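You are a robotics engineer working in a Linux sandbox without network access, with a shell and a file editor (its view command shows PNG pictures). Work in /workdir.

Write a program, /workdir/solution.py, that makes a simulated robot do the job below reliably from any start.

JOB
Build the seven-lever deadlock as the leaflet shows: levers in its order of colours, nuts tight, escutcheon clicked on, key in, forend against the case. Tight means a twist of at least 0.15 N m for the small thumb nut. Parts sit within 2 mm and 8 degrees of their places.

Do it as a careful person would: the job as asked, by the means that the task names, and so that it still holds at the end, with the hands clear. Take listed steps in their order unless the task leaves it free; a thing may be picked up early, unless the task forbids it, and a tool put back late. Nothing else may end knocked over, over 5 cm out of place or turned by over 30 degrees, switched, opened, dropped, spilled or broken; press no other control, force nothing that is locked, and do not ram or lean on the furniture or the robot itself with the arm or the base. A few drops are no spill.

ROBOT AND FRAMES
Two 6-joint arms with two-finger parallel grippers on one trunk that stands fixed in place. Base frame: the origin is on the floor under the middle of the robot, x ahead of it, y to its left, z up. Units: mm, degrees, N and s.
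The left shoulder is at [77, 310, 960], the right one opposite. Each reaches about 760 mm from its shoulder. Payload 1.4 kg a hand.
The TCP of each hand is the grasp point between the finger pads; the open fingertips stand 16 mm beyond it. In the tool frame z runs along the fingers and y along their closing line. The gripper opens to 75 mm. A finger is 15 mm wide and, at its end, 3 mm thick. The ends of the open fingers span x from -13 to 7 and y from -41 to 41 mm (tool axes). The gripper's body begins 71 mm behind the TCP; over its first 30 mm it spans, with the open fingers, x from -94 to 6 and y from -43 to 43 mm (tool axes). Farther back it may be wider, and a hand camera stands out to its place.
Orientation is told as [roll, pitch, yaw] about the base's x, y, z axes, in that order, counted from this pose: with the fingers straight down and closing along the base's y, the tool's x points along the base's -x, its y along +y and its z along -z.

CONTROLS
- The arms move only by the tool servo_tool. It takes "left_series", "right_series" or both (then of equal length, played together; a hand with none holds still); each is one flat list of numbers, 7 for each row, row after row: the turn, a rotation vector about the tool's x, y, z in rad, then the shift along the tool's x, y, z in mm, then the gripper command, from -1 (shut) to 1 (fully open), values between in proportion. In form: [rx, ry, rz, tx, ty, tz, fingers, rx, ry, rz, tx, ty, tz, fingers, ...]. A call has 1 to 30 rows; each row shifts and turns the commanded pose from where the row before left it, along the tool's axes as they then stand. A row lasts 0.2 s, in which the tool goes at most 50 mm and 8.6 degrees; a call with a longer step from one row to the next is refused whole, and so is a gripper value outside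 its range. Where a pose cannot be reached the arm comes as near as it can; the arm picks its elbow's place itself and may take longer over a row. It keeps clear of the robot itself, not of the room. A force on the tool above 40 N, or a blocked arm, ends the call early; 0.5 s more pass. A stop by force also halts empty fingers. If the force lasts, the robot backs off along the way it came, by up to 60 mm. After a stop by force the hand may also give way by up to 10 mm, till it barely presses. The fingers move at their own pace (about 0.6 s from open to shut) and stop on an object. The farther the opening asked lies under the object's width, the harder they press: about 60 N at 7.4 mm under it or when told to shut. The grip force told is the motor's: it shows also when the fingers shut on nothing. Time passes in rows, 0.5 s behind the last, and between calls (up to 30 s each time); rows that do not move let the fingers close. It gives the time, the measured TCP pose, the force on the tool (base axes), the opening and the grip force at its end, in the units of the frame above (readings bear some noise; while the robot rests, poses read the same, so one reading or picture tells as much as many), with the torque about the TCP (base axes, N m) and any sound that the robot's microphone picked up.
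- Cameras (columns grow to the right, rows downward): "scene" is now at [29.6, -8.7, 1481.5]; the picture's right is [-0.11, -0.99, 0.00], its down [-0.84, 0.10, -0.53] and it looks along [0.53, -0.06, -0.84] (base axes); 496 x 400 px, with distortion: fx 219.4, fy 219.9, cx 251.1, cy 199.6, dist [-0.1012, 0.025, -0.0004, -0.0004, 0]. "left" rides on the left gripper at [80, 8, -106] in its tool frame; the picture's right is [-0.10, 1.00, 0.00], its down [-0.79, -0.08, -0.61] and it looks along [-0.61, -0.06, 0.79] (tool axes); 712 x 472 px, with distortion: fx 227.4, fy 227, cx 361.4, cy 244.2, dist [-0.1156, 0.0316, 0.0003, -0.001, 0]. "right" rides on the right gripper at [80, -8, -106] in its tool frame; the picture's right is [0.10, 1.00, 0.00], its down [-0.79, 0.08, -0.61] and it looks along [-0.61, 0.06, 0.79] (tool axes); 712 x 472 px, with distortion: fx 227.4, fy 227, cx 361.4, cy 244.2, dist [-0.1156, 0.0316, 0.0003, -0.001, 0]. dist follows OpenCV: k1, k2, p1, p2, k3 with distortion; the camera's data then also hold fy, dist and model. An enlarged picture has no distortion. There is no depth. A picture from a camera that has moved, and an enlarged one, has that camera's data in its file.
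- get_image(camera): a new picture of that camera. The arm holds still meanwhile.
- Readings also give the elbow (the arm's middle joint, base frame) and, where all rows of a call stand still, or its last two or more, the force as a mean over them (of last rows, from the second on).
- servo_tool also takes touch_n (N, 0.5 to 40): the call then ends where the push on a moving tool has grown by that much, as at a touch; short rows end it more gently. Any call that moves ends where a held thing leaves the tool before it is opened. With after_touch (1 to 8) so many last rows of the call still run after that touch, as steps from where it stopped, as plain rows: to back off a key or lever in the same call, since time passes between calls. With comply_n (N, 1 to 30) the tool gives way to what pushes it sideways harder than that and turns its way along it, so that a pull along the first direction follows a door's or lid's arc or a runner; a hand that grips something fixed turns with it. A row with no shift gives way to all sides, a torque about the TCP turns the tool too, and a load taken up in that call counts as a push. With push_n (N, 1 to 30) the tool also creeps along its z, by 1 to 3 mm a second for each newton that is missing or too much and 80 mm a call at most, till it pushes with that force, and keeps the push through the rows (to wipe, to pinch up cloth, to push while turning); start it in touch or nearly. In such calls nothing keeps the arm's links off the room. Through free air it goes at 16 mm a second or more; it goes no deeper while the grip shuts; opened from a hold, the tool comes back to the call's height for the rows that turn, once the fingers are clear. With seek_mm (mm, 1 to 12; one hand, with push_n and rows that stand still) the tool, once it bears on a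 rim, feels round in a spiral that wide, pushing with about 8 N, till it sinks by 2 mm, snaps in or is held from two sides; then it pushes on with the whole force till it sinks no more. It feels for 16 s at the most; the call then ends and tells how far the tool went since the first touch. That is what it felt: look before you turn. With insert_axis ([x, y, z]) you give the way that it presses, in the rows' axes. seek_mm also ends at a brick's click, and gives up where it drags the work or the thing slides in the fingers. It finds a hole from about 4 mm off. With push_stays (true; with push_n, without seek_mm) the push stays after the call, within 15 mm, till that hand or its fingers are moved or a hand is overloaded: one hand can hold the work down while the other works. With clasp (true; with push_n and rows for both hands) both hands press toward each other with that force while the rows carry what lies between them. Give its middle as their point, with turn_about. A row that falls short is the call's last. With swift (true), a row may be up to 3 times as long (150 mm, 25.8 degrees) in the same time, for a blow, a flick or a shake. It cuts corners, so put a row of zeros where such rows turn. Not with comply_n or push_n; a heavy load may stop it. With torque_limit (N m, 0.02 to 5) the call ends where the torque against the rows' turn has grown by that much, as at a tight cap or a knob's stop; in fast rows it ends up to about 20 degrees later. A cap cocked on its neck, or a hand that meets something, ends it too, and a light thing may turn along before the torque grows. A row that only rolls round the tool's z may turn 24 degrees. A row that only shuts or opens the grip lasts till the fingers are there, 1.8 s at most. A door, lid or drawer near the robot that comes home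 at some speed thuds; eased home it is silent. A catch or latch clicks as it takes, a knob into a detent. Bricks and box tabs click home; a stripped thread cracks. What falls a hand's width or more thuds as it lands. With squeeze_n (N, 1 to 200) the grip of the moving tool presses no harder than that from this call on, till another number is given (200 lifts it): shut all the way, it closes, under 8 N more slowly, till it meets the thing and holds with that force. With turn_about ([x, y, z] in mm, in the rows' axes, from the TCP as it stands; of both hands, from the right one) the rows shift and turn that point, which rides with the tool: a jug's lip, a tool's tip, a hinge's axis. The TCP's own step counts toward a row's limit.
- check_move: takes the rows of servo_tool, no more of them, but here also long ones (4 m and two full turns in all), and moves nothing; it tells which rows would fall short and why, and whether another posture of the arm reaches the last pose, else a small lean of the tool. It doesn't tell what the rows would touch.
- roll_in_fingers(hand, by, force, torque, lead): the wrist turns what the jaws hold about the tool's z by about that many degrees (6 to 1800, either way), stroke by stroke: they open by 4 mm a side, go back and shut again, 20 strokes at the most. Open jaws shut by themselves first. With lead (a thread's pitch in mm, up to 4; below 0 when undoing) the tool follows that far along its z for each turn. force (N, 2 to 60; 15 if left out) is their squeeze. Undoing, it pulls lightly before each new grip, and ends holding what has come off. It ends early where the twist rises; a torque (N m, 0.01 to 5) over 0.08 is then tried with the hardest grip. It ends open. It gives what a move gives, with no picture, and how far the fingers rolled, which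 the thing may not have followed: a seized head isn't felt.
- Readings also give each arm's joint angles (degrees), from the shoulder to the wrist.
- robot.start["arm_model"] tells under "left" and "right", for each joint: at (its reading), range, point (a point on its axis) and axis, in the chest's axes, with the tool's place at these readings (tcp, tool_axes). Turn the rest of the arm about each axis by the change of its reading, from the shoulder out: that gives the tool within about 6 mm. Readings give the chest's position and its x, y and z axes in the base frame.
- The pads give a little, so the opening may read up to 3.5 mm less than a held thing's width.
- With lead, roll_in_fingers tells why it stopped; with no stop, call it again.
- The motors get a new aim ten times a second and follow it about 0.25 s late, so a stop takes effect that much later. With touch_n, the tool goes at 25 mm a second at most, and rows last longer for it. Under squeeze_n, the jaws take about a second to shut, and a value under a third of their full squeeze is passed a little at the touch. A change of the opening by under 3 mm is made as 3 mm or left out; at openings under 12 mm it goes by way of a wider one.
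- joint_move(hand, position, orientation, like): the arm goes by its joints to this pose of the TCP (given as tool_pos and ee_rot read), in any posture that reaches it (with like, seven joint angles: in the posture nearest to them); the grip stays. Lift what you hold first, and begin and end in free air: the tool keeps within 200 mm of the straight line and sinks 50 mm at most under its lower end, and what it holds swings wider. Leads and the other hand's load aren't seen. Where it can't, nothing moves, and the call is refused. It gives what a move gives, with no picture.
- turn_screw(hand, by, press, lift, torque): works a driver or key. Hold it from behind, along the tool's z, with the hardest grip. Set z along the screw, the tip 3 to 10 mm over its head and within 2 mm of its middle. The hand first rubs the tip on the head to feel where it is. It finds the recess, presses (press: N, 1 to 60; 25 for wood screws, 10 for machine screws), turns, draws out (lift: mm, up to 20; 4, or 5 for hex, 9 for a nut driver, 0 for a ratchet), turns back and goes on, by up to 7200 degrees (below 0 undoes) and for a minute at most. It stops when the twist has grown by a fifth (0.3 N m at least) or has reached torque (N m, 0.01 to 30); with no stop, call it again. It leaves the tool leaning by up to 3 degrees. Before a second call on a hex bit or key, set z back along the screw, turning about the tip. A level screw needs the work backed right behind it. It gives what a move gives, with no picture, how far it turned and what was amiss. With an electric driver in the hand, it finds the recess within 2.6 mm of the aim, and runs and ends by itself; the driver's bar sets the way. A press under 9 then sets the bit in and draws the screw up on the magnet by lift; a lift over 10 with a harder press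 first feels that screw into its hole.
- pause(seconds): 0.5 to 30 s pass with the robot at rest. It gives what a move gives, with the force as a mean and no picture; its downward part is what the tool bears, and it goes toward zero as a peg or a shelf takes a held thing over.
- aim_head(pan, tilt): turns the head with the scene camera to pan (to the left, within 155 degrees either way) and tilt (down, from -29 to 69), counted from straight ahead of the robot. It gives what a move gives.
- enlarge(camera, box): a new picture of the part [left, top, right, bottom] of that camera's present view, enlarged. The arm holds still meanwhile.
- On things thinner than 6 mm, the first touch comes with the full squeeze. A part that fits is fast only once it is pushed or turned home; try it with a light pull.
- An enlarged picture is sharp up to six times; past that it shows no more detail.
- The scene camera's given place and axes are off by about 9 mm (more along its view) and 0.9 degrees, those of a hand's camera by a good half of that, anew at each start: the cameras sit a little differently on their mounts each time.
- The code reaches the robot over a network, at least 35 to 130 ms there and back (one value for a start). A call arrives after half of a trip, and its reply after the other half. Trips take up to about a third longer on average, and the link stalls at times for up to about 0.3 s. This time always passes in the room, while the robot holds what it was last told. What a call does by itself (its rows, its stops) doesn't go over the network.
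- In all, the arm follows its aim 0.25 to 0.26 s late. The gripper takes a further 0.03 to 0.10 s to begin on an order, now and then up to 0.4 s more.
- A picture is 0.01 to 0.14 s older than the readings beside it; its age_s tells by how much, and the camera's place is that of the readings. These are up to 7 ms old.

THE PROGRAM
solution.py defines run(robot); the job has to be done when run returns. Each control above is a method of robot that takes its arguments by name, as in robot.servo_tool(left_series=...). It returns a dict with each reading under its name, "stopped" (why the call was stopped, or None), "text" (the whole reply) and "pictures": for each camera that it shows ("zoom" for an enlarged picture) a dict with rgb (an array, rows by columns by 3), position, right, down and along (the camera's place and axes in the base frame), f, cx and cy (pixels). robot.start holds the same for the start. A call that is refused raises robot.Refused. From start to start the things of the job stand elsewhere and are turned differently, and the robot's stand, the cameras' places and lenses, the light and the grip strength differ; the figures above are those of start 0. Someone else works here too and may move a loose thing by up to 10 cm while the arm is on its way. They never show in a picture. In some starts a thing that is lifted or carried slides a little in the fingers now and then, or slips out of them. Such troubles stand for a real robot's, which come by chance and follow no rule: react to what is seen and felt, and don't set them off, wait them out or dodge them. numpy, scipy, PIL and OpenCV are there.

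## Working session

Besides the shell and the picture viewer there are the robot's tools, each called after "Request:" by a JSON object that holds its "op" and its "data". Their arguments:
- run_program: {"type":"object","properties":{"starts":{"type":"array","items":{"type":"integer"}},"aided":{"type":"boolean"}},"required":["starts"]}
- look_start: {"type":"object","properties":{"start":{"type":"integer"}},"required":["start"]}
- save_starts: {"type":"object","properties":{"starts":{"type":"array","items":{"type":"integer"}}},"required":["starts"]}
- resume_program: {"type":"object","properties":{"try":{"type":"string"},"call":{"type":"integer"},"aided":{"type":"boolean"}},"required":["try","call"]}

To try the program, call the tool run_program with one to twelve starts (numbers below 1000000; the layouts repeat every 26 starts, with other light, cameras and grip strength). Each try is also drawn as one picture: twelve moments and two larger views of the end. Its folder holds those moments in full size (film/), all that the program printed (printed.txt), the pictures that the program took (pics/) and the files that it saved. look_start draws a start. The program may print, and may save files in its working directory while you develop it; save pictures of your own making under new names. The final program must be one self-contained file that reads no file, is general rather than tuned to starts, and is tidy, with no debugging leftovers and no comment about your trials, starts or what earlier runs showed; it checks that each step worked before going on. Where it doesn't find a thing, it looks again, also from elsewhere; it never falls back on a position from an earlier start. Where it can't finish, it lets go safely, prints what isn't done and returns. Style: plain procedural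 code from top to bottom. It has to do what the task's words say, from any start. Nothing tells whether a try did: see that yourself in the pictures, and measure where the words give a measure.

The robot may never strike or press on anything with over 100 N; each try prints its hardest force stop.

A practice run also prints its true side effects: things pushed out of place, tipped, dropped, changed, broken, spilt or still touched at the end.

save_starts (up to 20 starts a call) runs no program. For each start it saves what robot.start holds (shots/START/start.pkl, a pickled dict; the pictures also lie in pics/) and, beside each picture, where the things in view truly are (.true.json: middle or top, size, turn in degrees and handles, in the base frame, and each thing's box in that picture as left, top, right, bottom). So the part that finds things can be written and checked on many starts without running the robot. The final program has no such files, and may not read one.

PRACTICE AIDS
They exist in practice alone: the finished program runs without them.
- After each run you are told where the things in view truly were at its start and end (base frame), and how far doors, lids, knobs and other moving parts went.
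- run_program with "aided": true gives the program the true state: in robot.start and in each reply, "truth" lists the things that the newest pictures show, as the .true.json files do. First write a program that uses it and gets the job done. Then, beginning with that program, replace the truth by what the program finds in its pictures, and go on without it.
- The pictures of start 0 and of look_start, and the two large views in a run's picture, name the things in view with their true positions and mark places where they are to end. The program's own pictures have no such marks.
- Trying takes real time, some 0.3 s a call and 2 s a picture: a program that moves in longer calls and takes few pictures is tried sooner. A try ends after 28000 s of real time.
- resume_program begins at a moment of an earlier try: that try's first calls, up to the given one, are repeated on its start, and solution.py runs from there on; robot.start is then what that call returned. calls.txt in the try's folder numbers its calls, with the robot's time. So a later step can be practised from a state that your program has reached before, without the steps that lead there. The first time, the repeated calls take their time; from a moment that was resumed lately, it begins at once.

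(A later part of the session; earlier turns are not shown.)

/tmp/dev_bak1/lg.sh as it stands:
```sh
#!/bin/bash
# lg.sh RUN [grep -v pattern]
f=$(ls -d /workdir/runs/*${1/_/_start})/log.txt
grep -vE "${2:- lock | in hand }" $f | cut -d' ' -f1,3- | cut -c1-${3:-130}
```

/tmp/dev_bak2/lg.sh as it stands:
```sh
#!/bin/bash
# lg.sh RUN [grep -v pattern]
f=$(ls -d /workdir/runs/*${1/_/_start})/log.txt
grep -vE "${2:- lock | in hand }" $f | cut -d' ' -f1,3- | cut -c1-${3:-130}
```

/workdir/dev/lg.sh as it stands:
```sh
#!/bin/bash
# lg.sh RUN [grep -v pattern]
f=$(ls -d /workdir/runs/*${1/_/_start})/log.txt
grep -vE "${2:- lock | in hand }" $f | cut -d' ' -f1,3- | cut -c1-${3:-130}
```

Request:
{"op": "resume_program", "data": {"try": "052_start64", "call": 173, "aided": true}}

```text
start 64: the program ran to its end; ended at 1073 s after 106 calls; force stops 0; side effects: none; picture: runs/053_start64/film.png
truly, at the start (base frame, mm): deadlock slide middle [339.0, 10.0, 751.0], turned -9.0 degrees; key guide middle [411.0, -115.0, 751.0], turned 145.0 degrees; deadlock lever middle [338.0, 283.0, 759.0], turned 165.0 degrees; deadlock lever middle [461.0, 329.0, 759.0], turned -172.0 degrees; deadlock lever middle [372.0, 394.0, 759.0], turned 164.0 degrees; deadlock lever middle [484.0, 215.0, 759.0], turned -167.0 degrees; deadlock lever middle [321.0, 228.0, 759.0], turned 160.0 degrees; deadlock lever middle [355.0, 338.0, 759.0], turned 164.0 degrees; deadlock lever middle [472.0, 272.0, 759.0], turned -167.0 degrees; deadlock cover middle [482.0, -126.0, 760.0], turned -94.0 degrees; deadlock forend middle [684.0, -161.0, 763.0], turned -102.0 degrees; small thumb nut middle [359.0, -213.0, 745.0], turned -24.0 degrees; small thumb nut middle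 [530.0, -231.0, 745.0], turned 37.0 degrees; keyhole escutcheon middle [583.0, -243.0, 746.0], turned 175.0 degrees; long lever rest middle [346.0, 311.0, 749.0], turned -107.0 degrees; latch plate middle [385.0, -611.0, 760.0], turned 3.0 degrees
truly, at the end (base frame, mm): deadlock slide middle [495.0, 31.0, 776.0], turned -90.0 degrees; key guide middle [470.0, 49.0, 776.0], turned -89.0 degrees; deadlock lever middle [495.0, 54.0, 770.0], turned -90.0 degrees; deadlock lever middle [461.0, 329.0, 759.0], turned -172.0 degrees; deadlock lever middle [482.0, 60.0, 785.0], turned -91.0 degrees; deadlock lever middle [484.0, 215.0, 759.0], turned -167.0 degrees; deadlock lever middle [321.0, 228.0, 759.0], turned 160.0 degrees; deadlock lever middle [495.0, 54.0, 773.0], turned -90.0 degrees; deadlock lever middle [472.0, 272.0, 759.0], turned -167.0 degrees; deadlock cover middle [482.0, -126.0, 760.0], turned -94.0 degrees; small thumb nut middle [359.0, -213.0, 745.0], turned -24.0 degrees; small thumb nut middle [530.0, -231.0, 745.0], turned 37.0 degrees; keyhole escutcheon middle [583.0, -243.0, 746.0], turned 175.0 degrees; latch plate middle [385.0, -611.0, 760.0], turned 3.0 degrees; long lever rest middle [346.0, 311.0, 749.0], turned -107.0 degrees; latch plate middle [385.0, -673.0, 760.0], turned -2.0 degrees
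Stopped: plan limit. Not done: rest.
```

```bash
cd /workdir/dev; ./lg.sh 53_64 ' lock |bearings|\(\)' 190 | uniq -f2 | head -50
```

```text
175 v47 seated lever 0.70 0.70 [0.2 -0.8 -1.7|0.2 0.6 -0.2]
180 v48 seated lever 0.49 0.49 [-0.6 0.2 -1.2|-0.2 0.4 -0.8]
184 v49 seated lever 0.57 0.57 [0.4 -0.5 -1.0|-0.0 -0.3 -0.3]
187 v50 lying lever ((0.54 2.98 [472.3 63.0 787.3|92.3 -96.0 -45.5]) (0.52 2.72 [475.1 64.6 797.6|97.8 -94.7 -55.7]) (0.54 2.65 [505.7 67.6 801.7|-72.2 -65.6 68.1]))
187 v50 lying lever ((0.58 3.24 [487.1 57.5 792.2|-15.1 -7.8 -88.7]) (0.57 3.17 [486.3 59.2 786.6|5.9 13.4 -91.9]) (0.55 3.10 [474.1 63.3 790.2|114.4 -115.5 -18.9]))
189 v51 confirm lever [487.1 57.5 792.2|-15.1 -7.8 -88.7] ((0.64 3.18 [504.4 65.3 797.7|-57.1 -60.0 75.5]) (0.63 3.08 [504.3 65.1 797.4|-57.0 -60.1 75.4]))
189 v51 found again lever [504.4 65.3 799.6|-57.1 -60.0 75.5] True
189 v51 CHECKPOINT found real 307
189 v51 plan lever left [-0.0 -11.0 6.7|-94.2 -94.2 -49.0] 5.38 inf 75 [359.8 59.6 744.1|-19.5 5.2 -29.7]
191 v52 locate lever (0.24) [-10.2 -1.1 -0.6|-3.9 0.3 -0.2]
192 v53 locate lever (0.27) [-22.8 0.3 7.5|-2.2 -0.9 -7.1]
194 v54 lying lever ((0.76 4.97 [471.8 62.4 784.5|92.9 -94.1 -48.5]) (0.60 3.38 [472.1 60.1 798.8|90.2 -91.4 -50.5]) (0.58 3.32 [469.6 62.4 782.3|-42.9 43.0 -82.5]))
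197 v55 confirm lever [471.8 62.4 784.5|92.9 -94.1 -48.5] ((0.64 3.77 [473.5 64.0 789.6|91.0 -93.8 -51.3]) (0.62 3.61 [472.0 62.1 786.2|91.4 -94.7 -48.0]))
197 v55 found again lever [473.5 64.0 791.6|91.0 -93.8 -51.3] True
197 v55 nudge lever left [464.0 64.6 814.5|0.0 160.0 0.0] [ -0. -20.   0.]
199 v56 locate lever (0.65) [0.0 -6.8 -0.0|3.3 -0.8 2.5]
207 v57 lying lever ((0.83 5.08 [501.5 63.7 804.0|66.0 -68.1 -70.1]) (0.84 5.06 [498.9 63.7 803.6|70.5 71.7 66.4]) (0.81 4.96 [498.9 63.7 803.6|-71.9 71.3 -69.0]))
209 v58 confirm lever [501.5 63.7 804.0|66.0 -68.1 -70.1] ((0.45 1.64 [489.0 80.1 790.7|9.7 -161.2 -3.9]))
211 v59 confirm lever [501.5 63.7 804.0|66.0 -68.1 -70.1] ((0.87 4.29 [511.7 80.2 783.3|37.2 35.6 76.4]) (0.85 3.99 [511.9 84.2 783.6|-35.8 39.2 -89.7]))
211 v59 found again lever [511.7 80.2 781.3|37.2 35.6 76.4] True
211 v59 plan lever left [-0.3 5.3 6.2|81.0 101.9 -56.6] 7.08 inf 75 [359.5 59.5 747.8|15.7 42.8 129.5]
213 v60 locate lever (0.85) [9.3 -7.8 -1.0|2.8 0.0 -0.1]
213 v60 plan lever left [-0.5 6.1 5.5|76.6 97.5 -59.7] 7.03 inf 75 [360.4 60.5 748.0|34.0 -11.6 -43.6]
215 v61 locate lever (0.72) [-8.7 -7.1 -0.1|-2.6 -0.2 0.3]
215 v61 plan lever left [-0.6 6.4 5.1|74.4 95.3 -61.2] 7.14 inf 75 [360.4 60.5 748.1|34.1 -11.3 -43.6]
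217 v62 locate lever (0.62) [-1.3 -4.7 0.3|-1.3 1.5 -1.7]
217 v62 nudge lever left [522.0 78.5 774.4|55.0 151.2 -9.7] [10.  17.3  0. ]
219 v63 locate lever (0.85) [-6.6 -10.8 0.6|3.0 2.7 -2.0]
227 v64 lying lever ((0.84 4.89 [556.0 160.3 758.4|46.1 59.7 53.3]) (0.83 4.55 [553.4 137.4 758.4|46.1 59.7 53.3]) (0.83 3.93 [556.3 140.9 759.2|96.5 -75.5 -76.1]))
247 v67 lying lever ((0.52 2.78 [460.0 212.9 769.4|-12.8 156.3 5.0]) (0.51 2.68 [460.7 213.7 766.9|29.3 31.9 -161.3]) (0.51 2.63 [472.3 53.9 787.1|10.7 10.1 -80.8]))
249 v68 confirm lever [460.0 212.9 769.4|-12.8 156.3 5.0] ((0.68 3.56 [456.7 227.9 776.2|24.7 30.6 96.0]) (0.66 3.44 [458.4 228.3 778.2|-103.0 -115.1 38.3]))
249 v68 found again lever [456.7 227.9 774.2|24.7 30.6 96.0] True
249 v68 plan lever left [0.0 3.8 7.1|97.5 97.5 -45.5] 4.15 inf 75 [359.6 59.6 745.3|12.6 30.5 132.2]
251 v69 locate lever (0.25) [-4.7 -8.1 0.2|1.9 1.3 0.4]
252 v70 locate lever (0.28) [-2.5 -4.2 7.4|2.4 2.2 -0.2]
254 v71 lying lever ((0.47 1.39 [429.8 274.4 769.0|73.5 -59.8 -61.9]))
254 v71 lying lever ((0.64 3.84 [470.0 216.2 760.8|25.7 8.5 -168.6]) (0.61 3.62 [470.1 216.0 760.5|23.3 -0.6 -169.8]) (0.56 3.05 [459.3 271.9 761.0|15.7 1.3 -172.0]))
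256 v72 confirm lever [470.0 216.2 760.8|25.7 8.5 -168.6] ((0.67 3.52 [457.8 228.1 775.7|24.4 30.9 94.4]) (0.64 3.33 [458.3 229.2 778.4|-135.8 -86.0 47.1]))
256 v72 found again lever [457.8 228.1 773.7|24.4 30.9 94.4] True
256 v72 plan lever left [0.0 3.8 7.1|97.5 97.5 -45.5] 4.35 inf 75 [359.6 59.6 745.3|12.6 30.5 132.2]
258 v73 locate lever (0.27) [-0.7 -7.2 0.8|1.8 1.9 0.6]
259 v74 locate lever (0.33) [-6.4 24.3 -0.1|1.8 3.3 1.2]
262 v75 lying lever ((0.65 4.05 [460.1 273.2 762.8|-15.9 -16.4 -164.4]) (0.61 3.64 [471.4 217.8 765.1|14.3 -165.1 0.6]) (0.65 3.62 [460.3 273.6 762.9|19.4 -167.2 1.7]))
264 v76 confirm lever [460.1 273.2 762.8|-15.9 -16.4 -164.4] ((0.57 2.90 [448.6 291.0 779.2|59.5 105.8 50.7]) (0.57 2.87 [447.8 290.1 777.2|58.4 106.3 50.0]))
264 v76 found again lever [448.6 291.0 778.1|59.5 105.8 50.7] True
264 v76 plan lever left [-2.5 6.7 -1.2|58.0 47.8 -43.6] 12.53 inf 75 [360.1 59.4 756.9|11.5 77.6 118.3]
266 v77 locate lever (0.23) [-4.1 -10.5 -0.5|-3.0 -0.5 -9.1]
267 v78 locate lever (0.34) [-2.4 20.2 7.3|2.0 0.9 -11.0]
269 v79 lying lever ((0.50 1.64 [421.1 305.8 768.5|66.1 78.5 77.2]) (0.49 1.57 [423.7 306.1 768.1|-62.1 -75.9 78.2]))
269 v79 lying lever ((0.65 4.03 [458.6 273.2 761.0|23.5 9.3 -167.8]) (0.62 3.76 [458.8 273.1 760.3|21.4 -0.4 -169.0]) (0.54 3.11 [469.1 216.7 764.5|-18.7 162.2 -12.6]))
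```

```bash
cd /workdir/dev; ls -t | head -50; wc -l kin.py shape.py parts.py see.py act.py plan.py look.py grasp.py fit.py job.py full.py; ls ../runs | tail -5
```

```text
__pycache__
x5.py
p7.py
full.py
parts.py
e.py
f9.py
grasp.py
fit.py
look.py
plan.py
s5.py
f8.py
see.py
bak52
f7.py
k2.py
p4.py
bak37
bak35
bak32
old_files
p1.py
old.py
g2.py
x4.py
x2.py
x3.py
safe_043.py
harness.py
f6.py
f5.py
f4.py
p3.py
p2.py
job.py
f3.py
f2.py
f1.py
raw.py
x1.py
t2.py
z2.py
build.py
act.py
res.sh
t1.py
z.py
g1.py
final.py
   129 kin.py
    96 shape.py
   150 parts.py
   216 see.py
   199 act.py
   176 plan.py
   563 look.py
   366 grasp.py
   392 fit.py
    92 job.py
  2381 full.py
  4760 total
052_start64
052_start65
052_start66
052_start68
053_start64
```

```bash
cd /workdir/dev; cat parts.py; cat job.py
```

```text
from shape import *

# ---------------------------------------------------------------- the kit
# Each part's frame lies under its middle, with the axes that it has in the lock.
# The lock's frame lies on the table under the case: x runs toward the bolt, y toward the levers.
TABLE = 740.0
FLOOR, RIM, LEVER, TAIL, COVER = 25.0, 48.0, 2.62, 3.5, 4.0
PIVOT, POCKET, STUDS = (-32.0, 10.0), (-4.0, -15.0), ((-39.0, -17.0), (36.0, -16.0))
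PIVOT_TOP, STUD_TOP = 51.4, 63.1
KEYHOLE = keyhole(3.4, 6.55, 3.3, -7.2)
SHEET = rect(-210, 210, 0, 297)
PANEL_X, PANEL_Y, PANEL_W, PANEL_H = -200.7, 8.6, 66.9, 86.0
BELLIES = ((1.2, 6.5), (2.1, 7.5), (2.9, 9.0), (3.6, 10.3), (4.3, 11.0))


def upright(shape):
    """Stands a shape that was drawn lying down on edge: its x, y and z become y, z and x."""
    return placed(shape, pose(R=[[0, 0, 1], [1, 0, 0], [0, 1, 0]]))


def case_shape():
    x, y = POCKET
    wall = [(-50, -29), (-47.24, -29), (-47.24, 26.24), (47.24, 26.24), (47.24, 23.57), (50, 23.57), (50, 29), (-50, 29)]
    return join(cushion(-65.9, 43.4, -51.27, 51.27, -0.5, 7.6, 2.15),
                *[solid(circle(-56.24, side * 41.12, 12, 6, -7.5), 7, 11.36) for side in (-1, 1)],
                block(-41.87, 31.84, -38.6, -29.35, 7, 28.9), block(-41.87, 31.84, 29.35, 38.6, 7, 28.9),
                block(-46, 37.5, -28.1, 28.1, 7, 21.8), block(-50, 50, -29, 29, 21.8, FLOOR),
                solid(wall, FLOOR, 47.6), block(-47.24, 47.24, -29, -26.24, FLOOR, 33.5), block(47.24, 50, -29, -3.4, FLOOR, 47.6),
                solid(rect(x - 10, x + 10, y - 11.1, y + 11.1), FLOOR, FLOOR + 3, [rect(x - 8.55, x + 8.55, y - 9.5, y + 9.5)]),
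                pin(*PIVOT, 6, FLOOR, PIVOT_TOP, 4.16, 1.92), upright(pin(-16.8, 35.5, 4, 50, 59, 2.4, 1.6)),
                *[solid(circle(*stud, 9.07), FLOOR, RIM) for stud in STUDS], *[pin(*stud, 5, RIM, STUD_TOP, 3, 1.2) for stud in STUDS])


def lever_shape(cut):
    depth, half = BELLIES[cut]
    belly = [(5 + half * t, -12 + depth * (1 - t * t)) for t in np.linspace(-1, 1, 7)]
    edge = [(-31, 5.8), (-31, -5.8), (-25, -9), (-14, -12), *belly, (30, -12), (31, -10.5), (31, 9), (27, 12), (-14, 12), (-25, 9)]
    low, high = 0.95 * (cut - 2) - 2, 0.95 * (cut - 2) + 2
    gate = [(3.8, -4), (9.6, -4), (9.6, low), (14, low), (14, -4), (19.8, -4), (19.8, 4), (14, 4), (14, high), (9.6, high), (9.6, 4), (3.8, 4)]
    return solid(edge, 0, LEVER, [circle(-23, 0, 6.5), gate])


def slide_shape():
    tail = [(-53.5, -10), (-22.6, -10), (-22.6, -6), (-12.3, -6), (-12.3, -10), (22.75, -10), (22.75, 10), (-53.5, 10)]
    stump = [(z, rect(-5.5 - r, -5.5 + r, -r, r)) for z, r in ((TAIL, 2.43), (20.8, 2.43), (22.4, 1.45))]
    return join(solid(tail, 0, TAIL, [rect(-49, -35.45, -3.5, 3.5)]), loft(stump), block(22.75, 53.5, -12.85, 12.85, 0, 13.3))


def cover_shape():
    x, y = POCKET
    holes = [circle(*PIVOT, 6.6), rect(x - 7.4, x + 7.4, y - 9.85, y + 9.85), *[circle(*stud, 5.8) for stud in STUDS]]
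    return solid(rect(-50, 50, -29, 29, 2), 0, COVER, holes)


def key_shape():
    bow = circle(0, 0, 2, 32) * (12.8, 10.9) + (0, 58.8)
    return join(solid(circle(0, 0, 5.5), 0, 48), block(-1.2, 1.2, -9.4, -2.5, 0.8, 17), solid(circle(0, 0, 7.9), 36.7, 39.2),
                upright(solid(bow, -1.85, 1.85, [circle(0, 62.6, 7.6)])))


def forend_shape():
    holes = [rect(-3.5, 23.5, 6, 21.5), circle(-17, 17, 6.2), circle(-37, 17, 4.8), circle(37, 17, 4.8)]
    return upright(solid(rect(-44, 44, 0, 34, 3), -2, 2, holes))


def leaflet_shape():
    """The leaflet's sheet, in its own plane, with the lines between its panels."""
    xs, ys = PANEL_X + PANEL_W * np.arange(7), PANEL_Y + PANEL_H * np.arange(4)
    lines = [[(xs[0], y), (xs[-1], y)] for y in ys] + [[(x, ys[int(k in (3, 5))]), (x, ys[-1])] for k, x in enumerate(xs)]
    lines += list(zip(SHEET, np.roll(SHEET, -1, 0)))
    strips = [np.c_[rect(-210, 210, y, y + 9), np.full(4, -0.5)] for y in range(0, 297, 9)]
    return {"quads": np.array(strips), "ends": np.pad(np.array(lines), ((0, 0), (0, 0), (0, 1))),
            "sides": np.tile([(0, 0, 1.0), (0, 0, -1.0)], (len(lines), 1, 1))}


def finger_shape():
    levels = ((-48, -66, 6.5, 1.5, 23), (-32, -46, 6.5, 1.0, 16.2), (-10.6, -27.8, 6.5, 0.2, 7.2), (7, -12.9, 6.5, 0, 3.85),
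              (15.16, -5.6, 6.16, 0, 2.5), (16, -3.05, 5, 0.64, 2.3))
    return loft([(z, rect(back, front, inner, outer)) for z, back, front, inner, outer in levels], foot=False)


def fingers(opening):
    """Both fingers in the tool's frame."""
    one = placed(SHAPES["finger"], flat(y=opening / 2))
    other = placed(one, np.diag([1.0, -1, 1, 1]))
    return {**join(one, {**other, "quads": other["quads"][:, ::-1]}), "crease": -2}


def socket(outline, height, hole):
    """A stand with a hole that a part stands in; only its outer edges are sought in pictures."""
    hollow = join(solid(outline, -6, 0), solid(outline, 0, height, [hole]))
    return {**solid(outline, -6, height), "quads": hollow["quads"]}


def resting(kind, turn):
    """A part's pose, turned so, on a level top with its middle over the origin."""
    points = apply(pose(R=rot(turn)), SHAPES[kind]["quads"]).reshape(-1, 3)
    return pose(-np.r_[points[:, :2].min(0) / 2 + points[:, :2].max(0) / 2, points[:, 2].min()], rot(turn))


SHAPES = {
    "case": case_shape(),
    "leaflet": leaflet_shape(),
    "guide": solid(rect(-8.11, 8.11, -9.12, 9.12, 2), 0, 22.5, [keyhole(3.52, 6.56, 3.3, -7)]),
    "slide": slide_shape(),
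    "lever": lever_shape(2),
    "cover": cover_shape(),
    "nut": join(loft([(2.75, circle(0, 0, 20.3, 48)), (11, circle(0, 0, 19.95, 48))], [circle(0, 0, 5.4)]), solid(circle(0, 0, 12), 0, 2.75)),
    "escutcheon": join(solid(rect(-10.8, 10.8, -13.3, 13.3, 6.7), 4, 12, [KEYHOLE]), solid(rect(-7, 7, -9.3, 9.3, 1.5), 0, 4, [KEYHOLE])),
    "key": key_shape(),
    "forend": forend_shape(),
    "finger": finger_shape(),
}
# The turns in which a part may come to lie when it falls, and all its rests: upright, and turned so.
SIDES = [(90, 0, 0), (-90, 0, 0), (0, 90, 0), (0, -90, 0)]
TUMBLES = {
    "guide": SIDES,
    "slide": [*SIDES[:2], (142, 0, 0), (-142, 0, 0), (179.5, 0, -13.8)],
    "lever": [(roll, 0, 0) for roll in (180, 50, -50, 90, -90, 130, -130)],
    "cover": [(180, 0, 0)],
    "nut": [SIDES[0], (180, 0, 0)],
    "escutcheon": [*SIDES, (180, 0, 0)],
    "key": [*SIDES[2:], (87, 0, 0)],
    "forend": SIDES[2:],
}
RESTS = {kind: [np.eye(4)] + [resting(kind, turn) for turn in turns] for kind, turns in TUMBLES.items()}
# What some of the parts rest on at first, in the part's frame, and how high it holds them.
STANDS = {
    "lever": (18.0, plain(join(block(-29, 29, -31, 31, -18, -8), block(-20, -14, -31, 31, -8, 0), block(14, 20, -31, 31, -8, 0)))),
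    "cover": (18.0, join(block(-35, 35, -27, 27, -18, -8), block(-35, 35, -17.9, -12.1, -8, 0), block(-35, 35, 12.1, 17.9, -8, 0))),
    "key": (6.0, socket(rect(-30, 30, -31.5, 24.5), 21.7, keyhole(0, 7, 3.6, -10.5))),
    "forend": (6.0, socket(rect(-22, 22, -52, 52), 7.8, rect(-5, 5, -48, 48))),
}
# Flat outlines by which each kind is searched for on the whole top.
MARKS = {
    "case": SHAPES["case"],
    "guide": solid(rect(-8, 8, -9, 9, 2), 21.5, 22, [keyhole(3.5, 6.5, 3.3, -7)]),
    "slide": solid(rect(-53.5, 22.75, -10, 10), 3, TAIL, [rect(-49, -35.5, -3.5, 3.5)]),
    "lever": SHAPES["lever"],
    "cover": STANDS["cover"][1],
    "nut": solid(circle(0, 0, 20), 10.5, 11, [circle(0, 0, 5.4)]),
    "escutcheon": solid(rect(-10.8, 10.8, -13.3, 13.3, 6.7), 11.5, 12, [KEYHOLE]),
    "key": block(-30, 30, -31.5, 24.5, 21.2, 21.7),
    "forend": block(-22, 22, -52, 52, 7.3, 7.8),
}
# The guide stands loose in its pocket: the fingers keep out of this room round it.
GUIDE_ROOM = block(-10, 10, -11, 11, 0, 23.3)
# The trunk that carries the arms, and the head's mast.
TRUNK_X, TRUNK_Z = 166.0, 893.0
ROBOT = plain(join(block(-100, TRUNK_X, -410, 410, 800, TRUNK_Z), block(-100, 70, -50, 50, 893, 1300)))
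from fit import *

# ---------------------------------------------------------------- the job


def begin(robot):
    S.robot, S.now = robot, dict(robot.start)
    S.things, S.stands, S.clicks = [], [], 0
    S.held = S.in_hand = S.working = S.watching = None
    pictures = robot.start["pictures"]
    S.lenses = {name: {"f": p["f"], "cx": p["cx"], "cy": p["cy"], "dist": p["dist"], "size": np.array(p["rgb"].shape[1::-1], float)}
                for name, p in pictures.items()}
    S.arms = {side: SimpleNamespace(offset=np.zeros(6), usual=np.zeros(6), sag=np.zeros(6), way=np.zeros(6), opening=75.0, lost=False,
                                    mount=inv(read_pose(S.now, side)) @ camera_pose(pictures[side])) for side in SIGN}
    for side in SIGN:
        anchor(side)
    for side in sorted(SIGN, key=lambda side: -S.now[side + "_tool_pos"][1] * SIGN[side]):
        S.working = side
        park()


def prepare():
    """Reads the leaflet, finds all things and learns the errors of the arms and cameras."""
    for pan, tilt in ((0, 56), (0, 48), (12, 52), (-12, 52)):
        command("aim_head", pan=pan, tilt=tilt)
        S.head, S.things = camera_pose(command("get_image", camera="scene")["pictures"]["scene"]), []
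        S.colours = read_leaflet()
        view = survey()
        if S.colours and of_kind("case"):
            break
    else:
        raise Stuck("the leaflet or the case is nowhere to be seen")
    for side, sign in SIGN.items():
        places = [(110, -60 * sign, 0), (50, -160 * sign, 30)]
        while not find_fingers(side):
            if not places:
                raise Stuck(f"the {side} hand's camera does not show the fingers")
            travel(side, shifted(PARK[side], places.pop()), 35)
    calibrate()
    find_missing()
    S.ground = cv2.convexHull(np.float32(np.concatenate([corners(looks(t), t.pose)[:, :2] for t in S.things])))
    for lever in of_kind("lever"):
        lever.colour = lever_colour({**view, "pose": S.head}, lever)


def build_order():
    """The parts in the leaflet's order, each with its seat in the lock's frame and how far from the seat it comes free."""
    levers = of_kind("lever")
    order = linear_sum_assignment(colour_gaps(S.colours, [lever.colour for lever in levers]))[1]
    steps = [(of_kind("guide")[0], flat(*POCKET, FLOOR), 3.0), (of_kind("slide")[0], flat(13.5, PIVOT[1], FLOOR), PIVOT_TOP - FLOOR)]
    for k, i in enumerate(order):
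        z = FLOOR + TAIL + k * LEVER
        steps.append((levers[i], flat(PIVOT[0] + 23, PIVOT[1], z), PIVOT_TOP - z))
    steps.append((of_kind("cover")[0], flat(z=RIM), STUD_TOP - RIM))
    steps += [(nut, flat(*stud, RIM + COVER), STUD_TOP - RIM - COVER) for nut, stud in zip(of_kind("nut"), STUDS)]
    steps.append((of_kind("escutcheon")[0], flat(*POCKET, RIM + COVER - 4), 4.1))
    steps.append((of_kind("key")[0], flat(POCKET[0], POCKET[1] + 3.45, FLOOR), RIM + COVER + 8 - FLOOR))
    steps.append((of_kind("forend")[0], flat(52, 0, 18.1), 17.0))
    for thing, seat, clear in steps:
        thing.seat, thing.clear = of_kind("case")[0].pose @ seat, clear
    return [thing for thing, _, _ in steps]


def give_up(why, undone):
    """Tells what is not done, lays down what is held and takes the hands away."""
    print(f"Stopped: {why}. Not done: {undone}.")
    try:
        if S.held:
            set_down(S.working)
        park()
    except (Stuck, Slipped, S.robot.Refused):
        print("The hands could not be taken clear.")


def run(robot):
    to_do = None
    try:
        begin(robot)
        prepare()
        to_do = build_order()
        note("ORDER", to_do)
        while to_do:
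            install(to_do[0])
            if to_do[0].kind == "nut":
                note("SAVE", "nut")
                tighten(to_do[0])
            note("SAVE", to_do[0].kind)
            to_do.pop(0)
        park()
        print("The deadlock is built.")
    except (Stuck, robot.Refused) as why:
        give_up(why, "the whole job" if to_do is None else ", ".join(thing.kind for thing in to_do) or "taking the hands clear")
```

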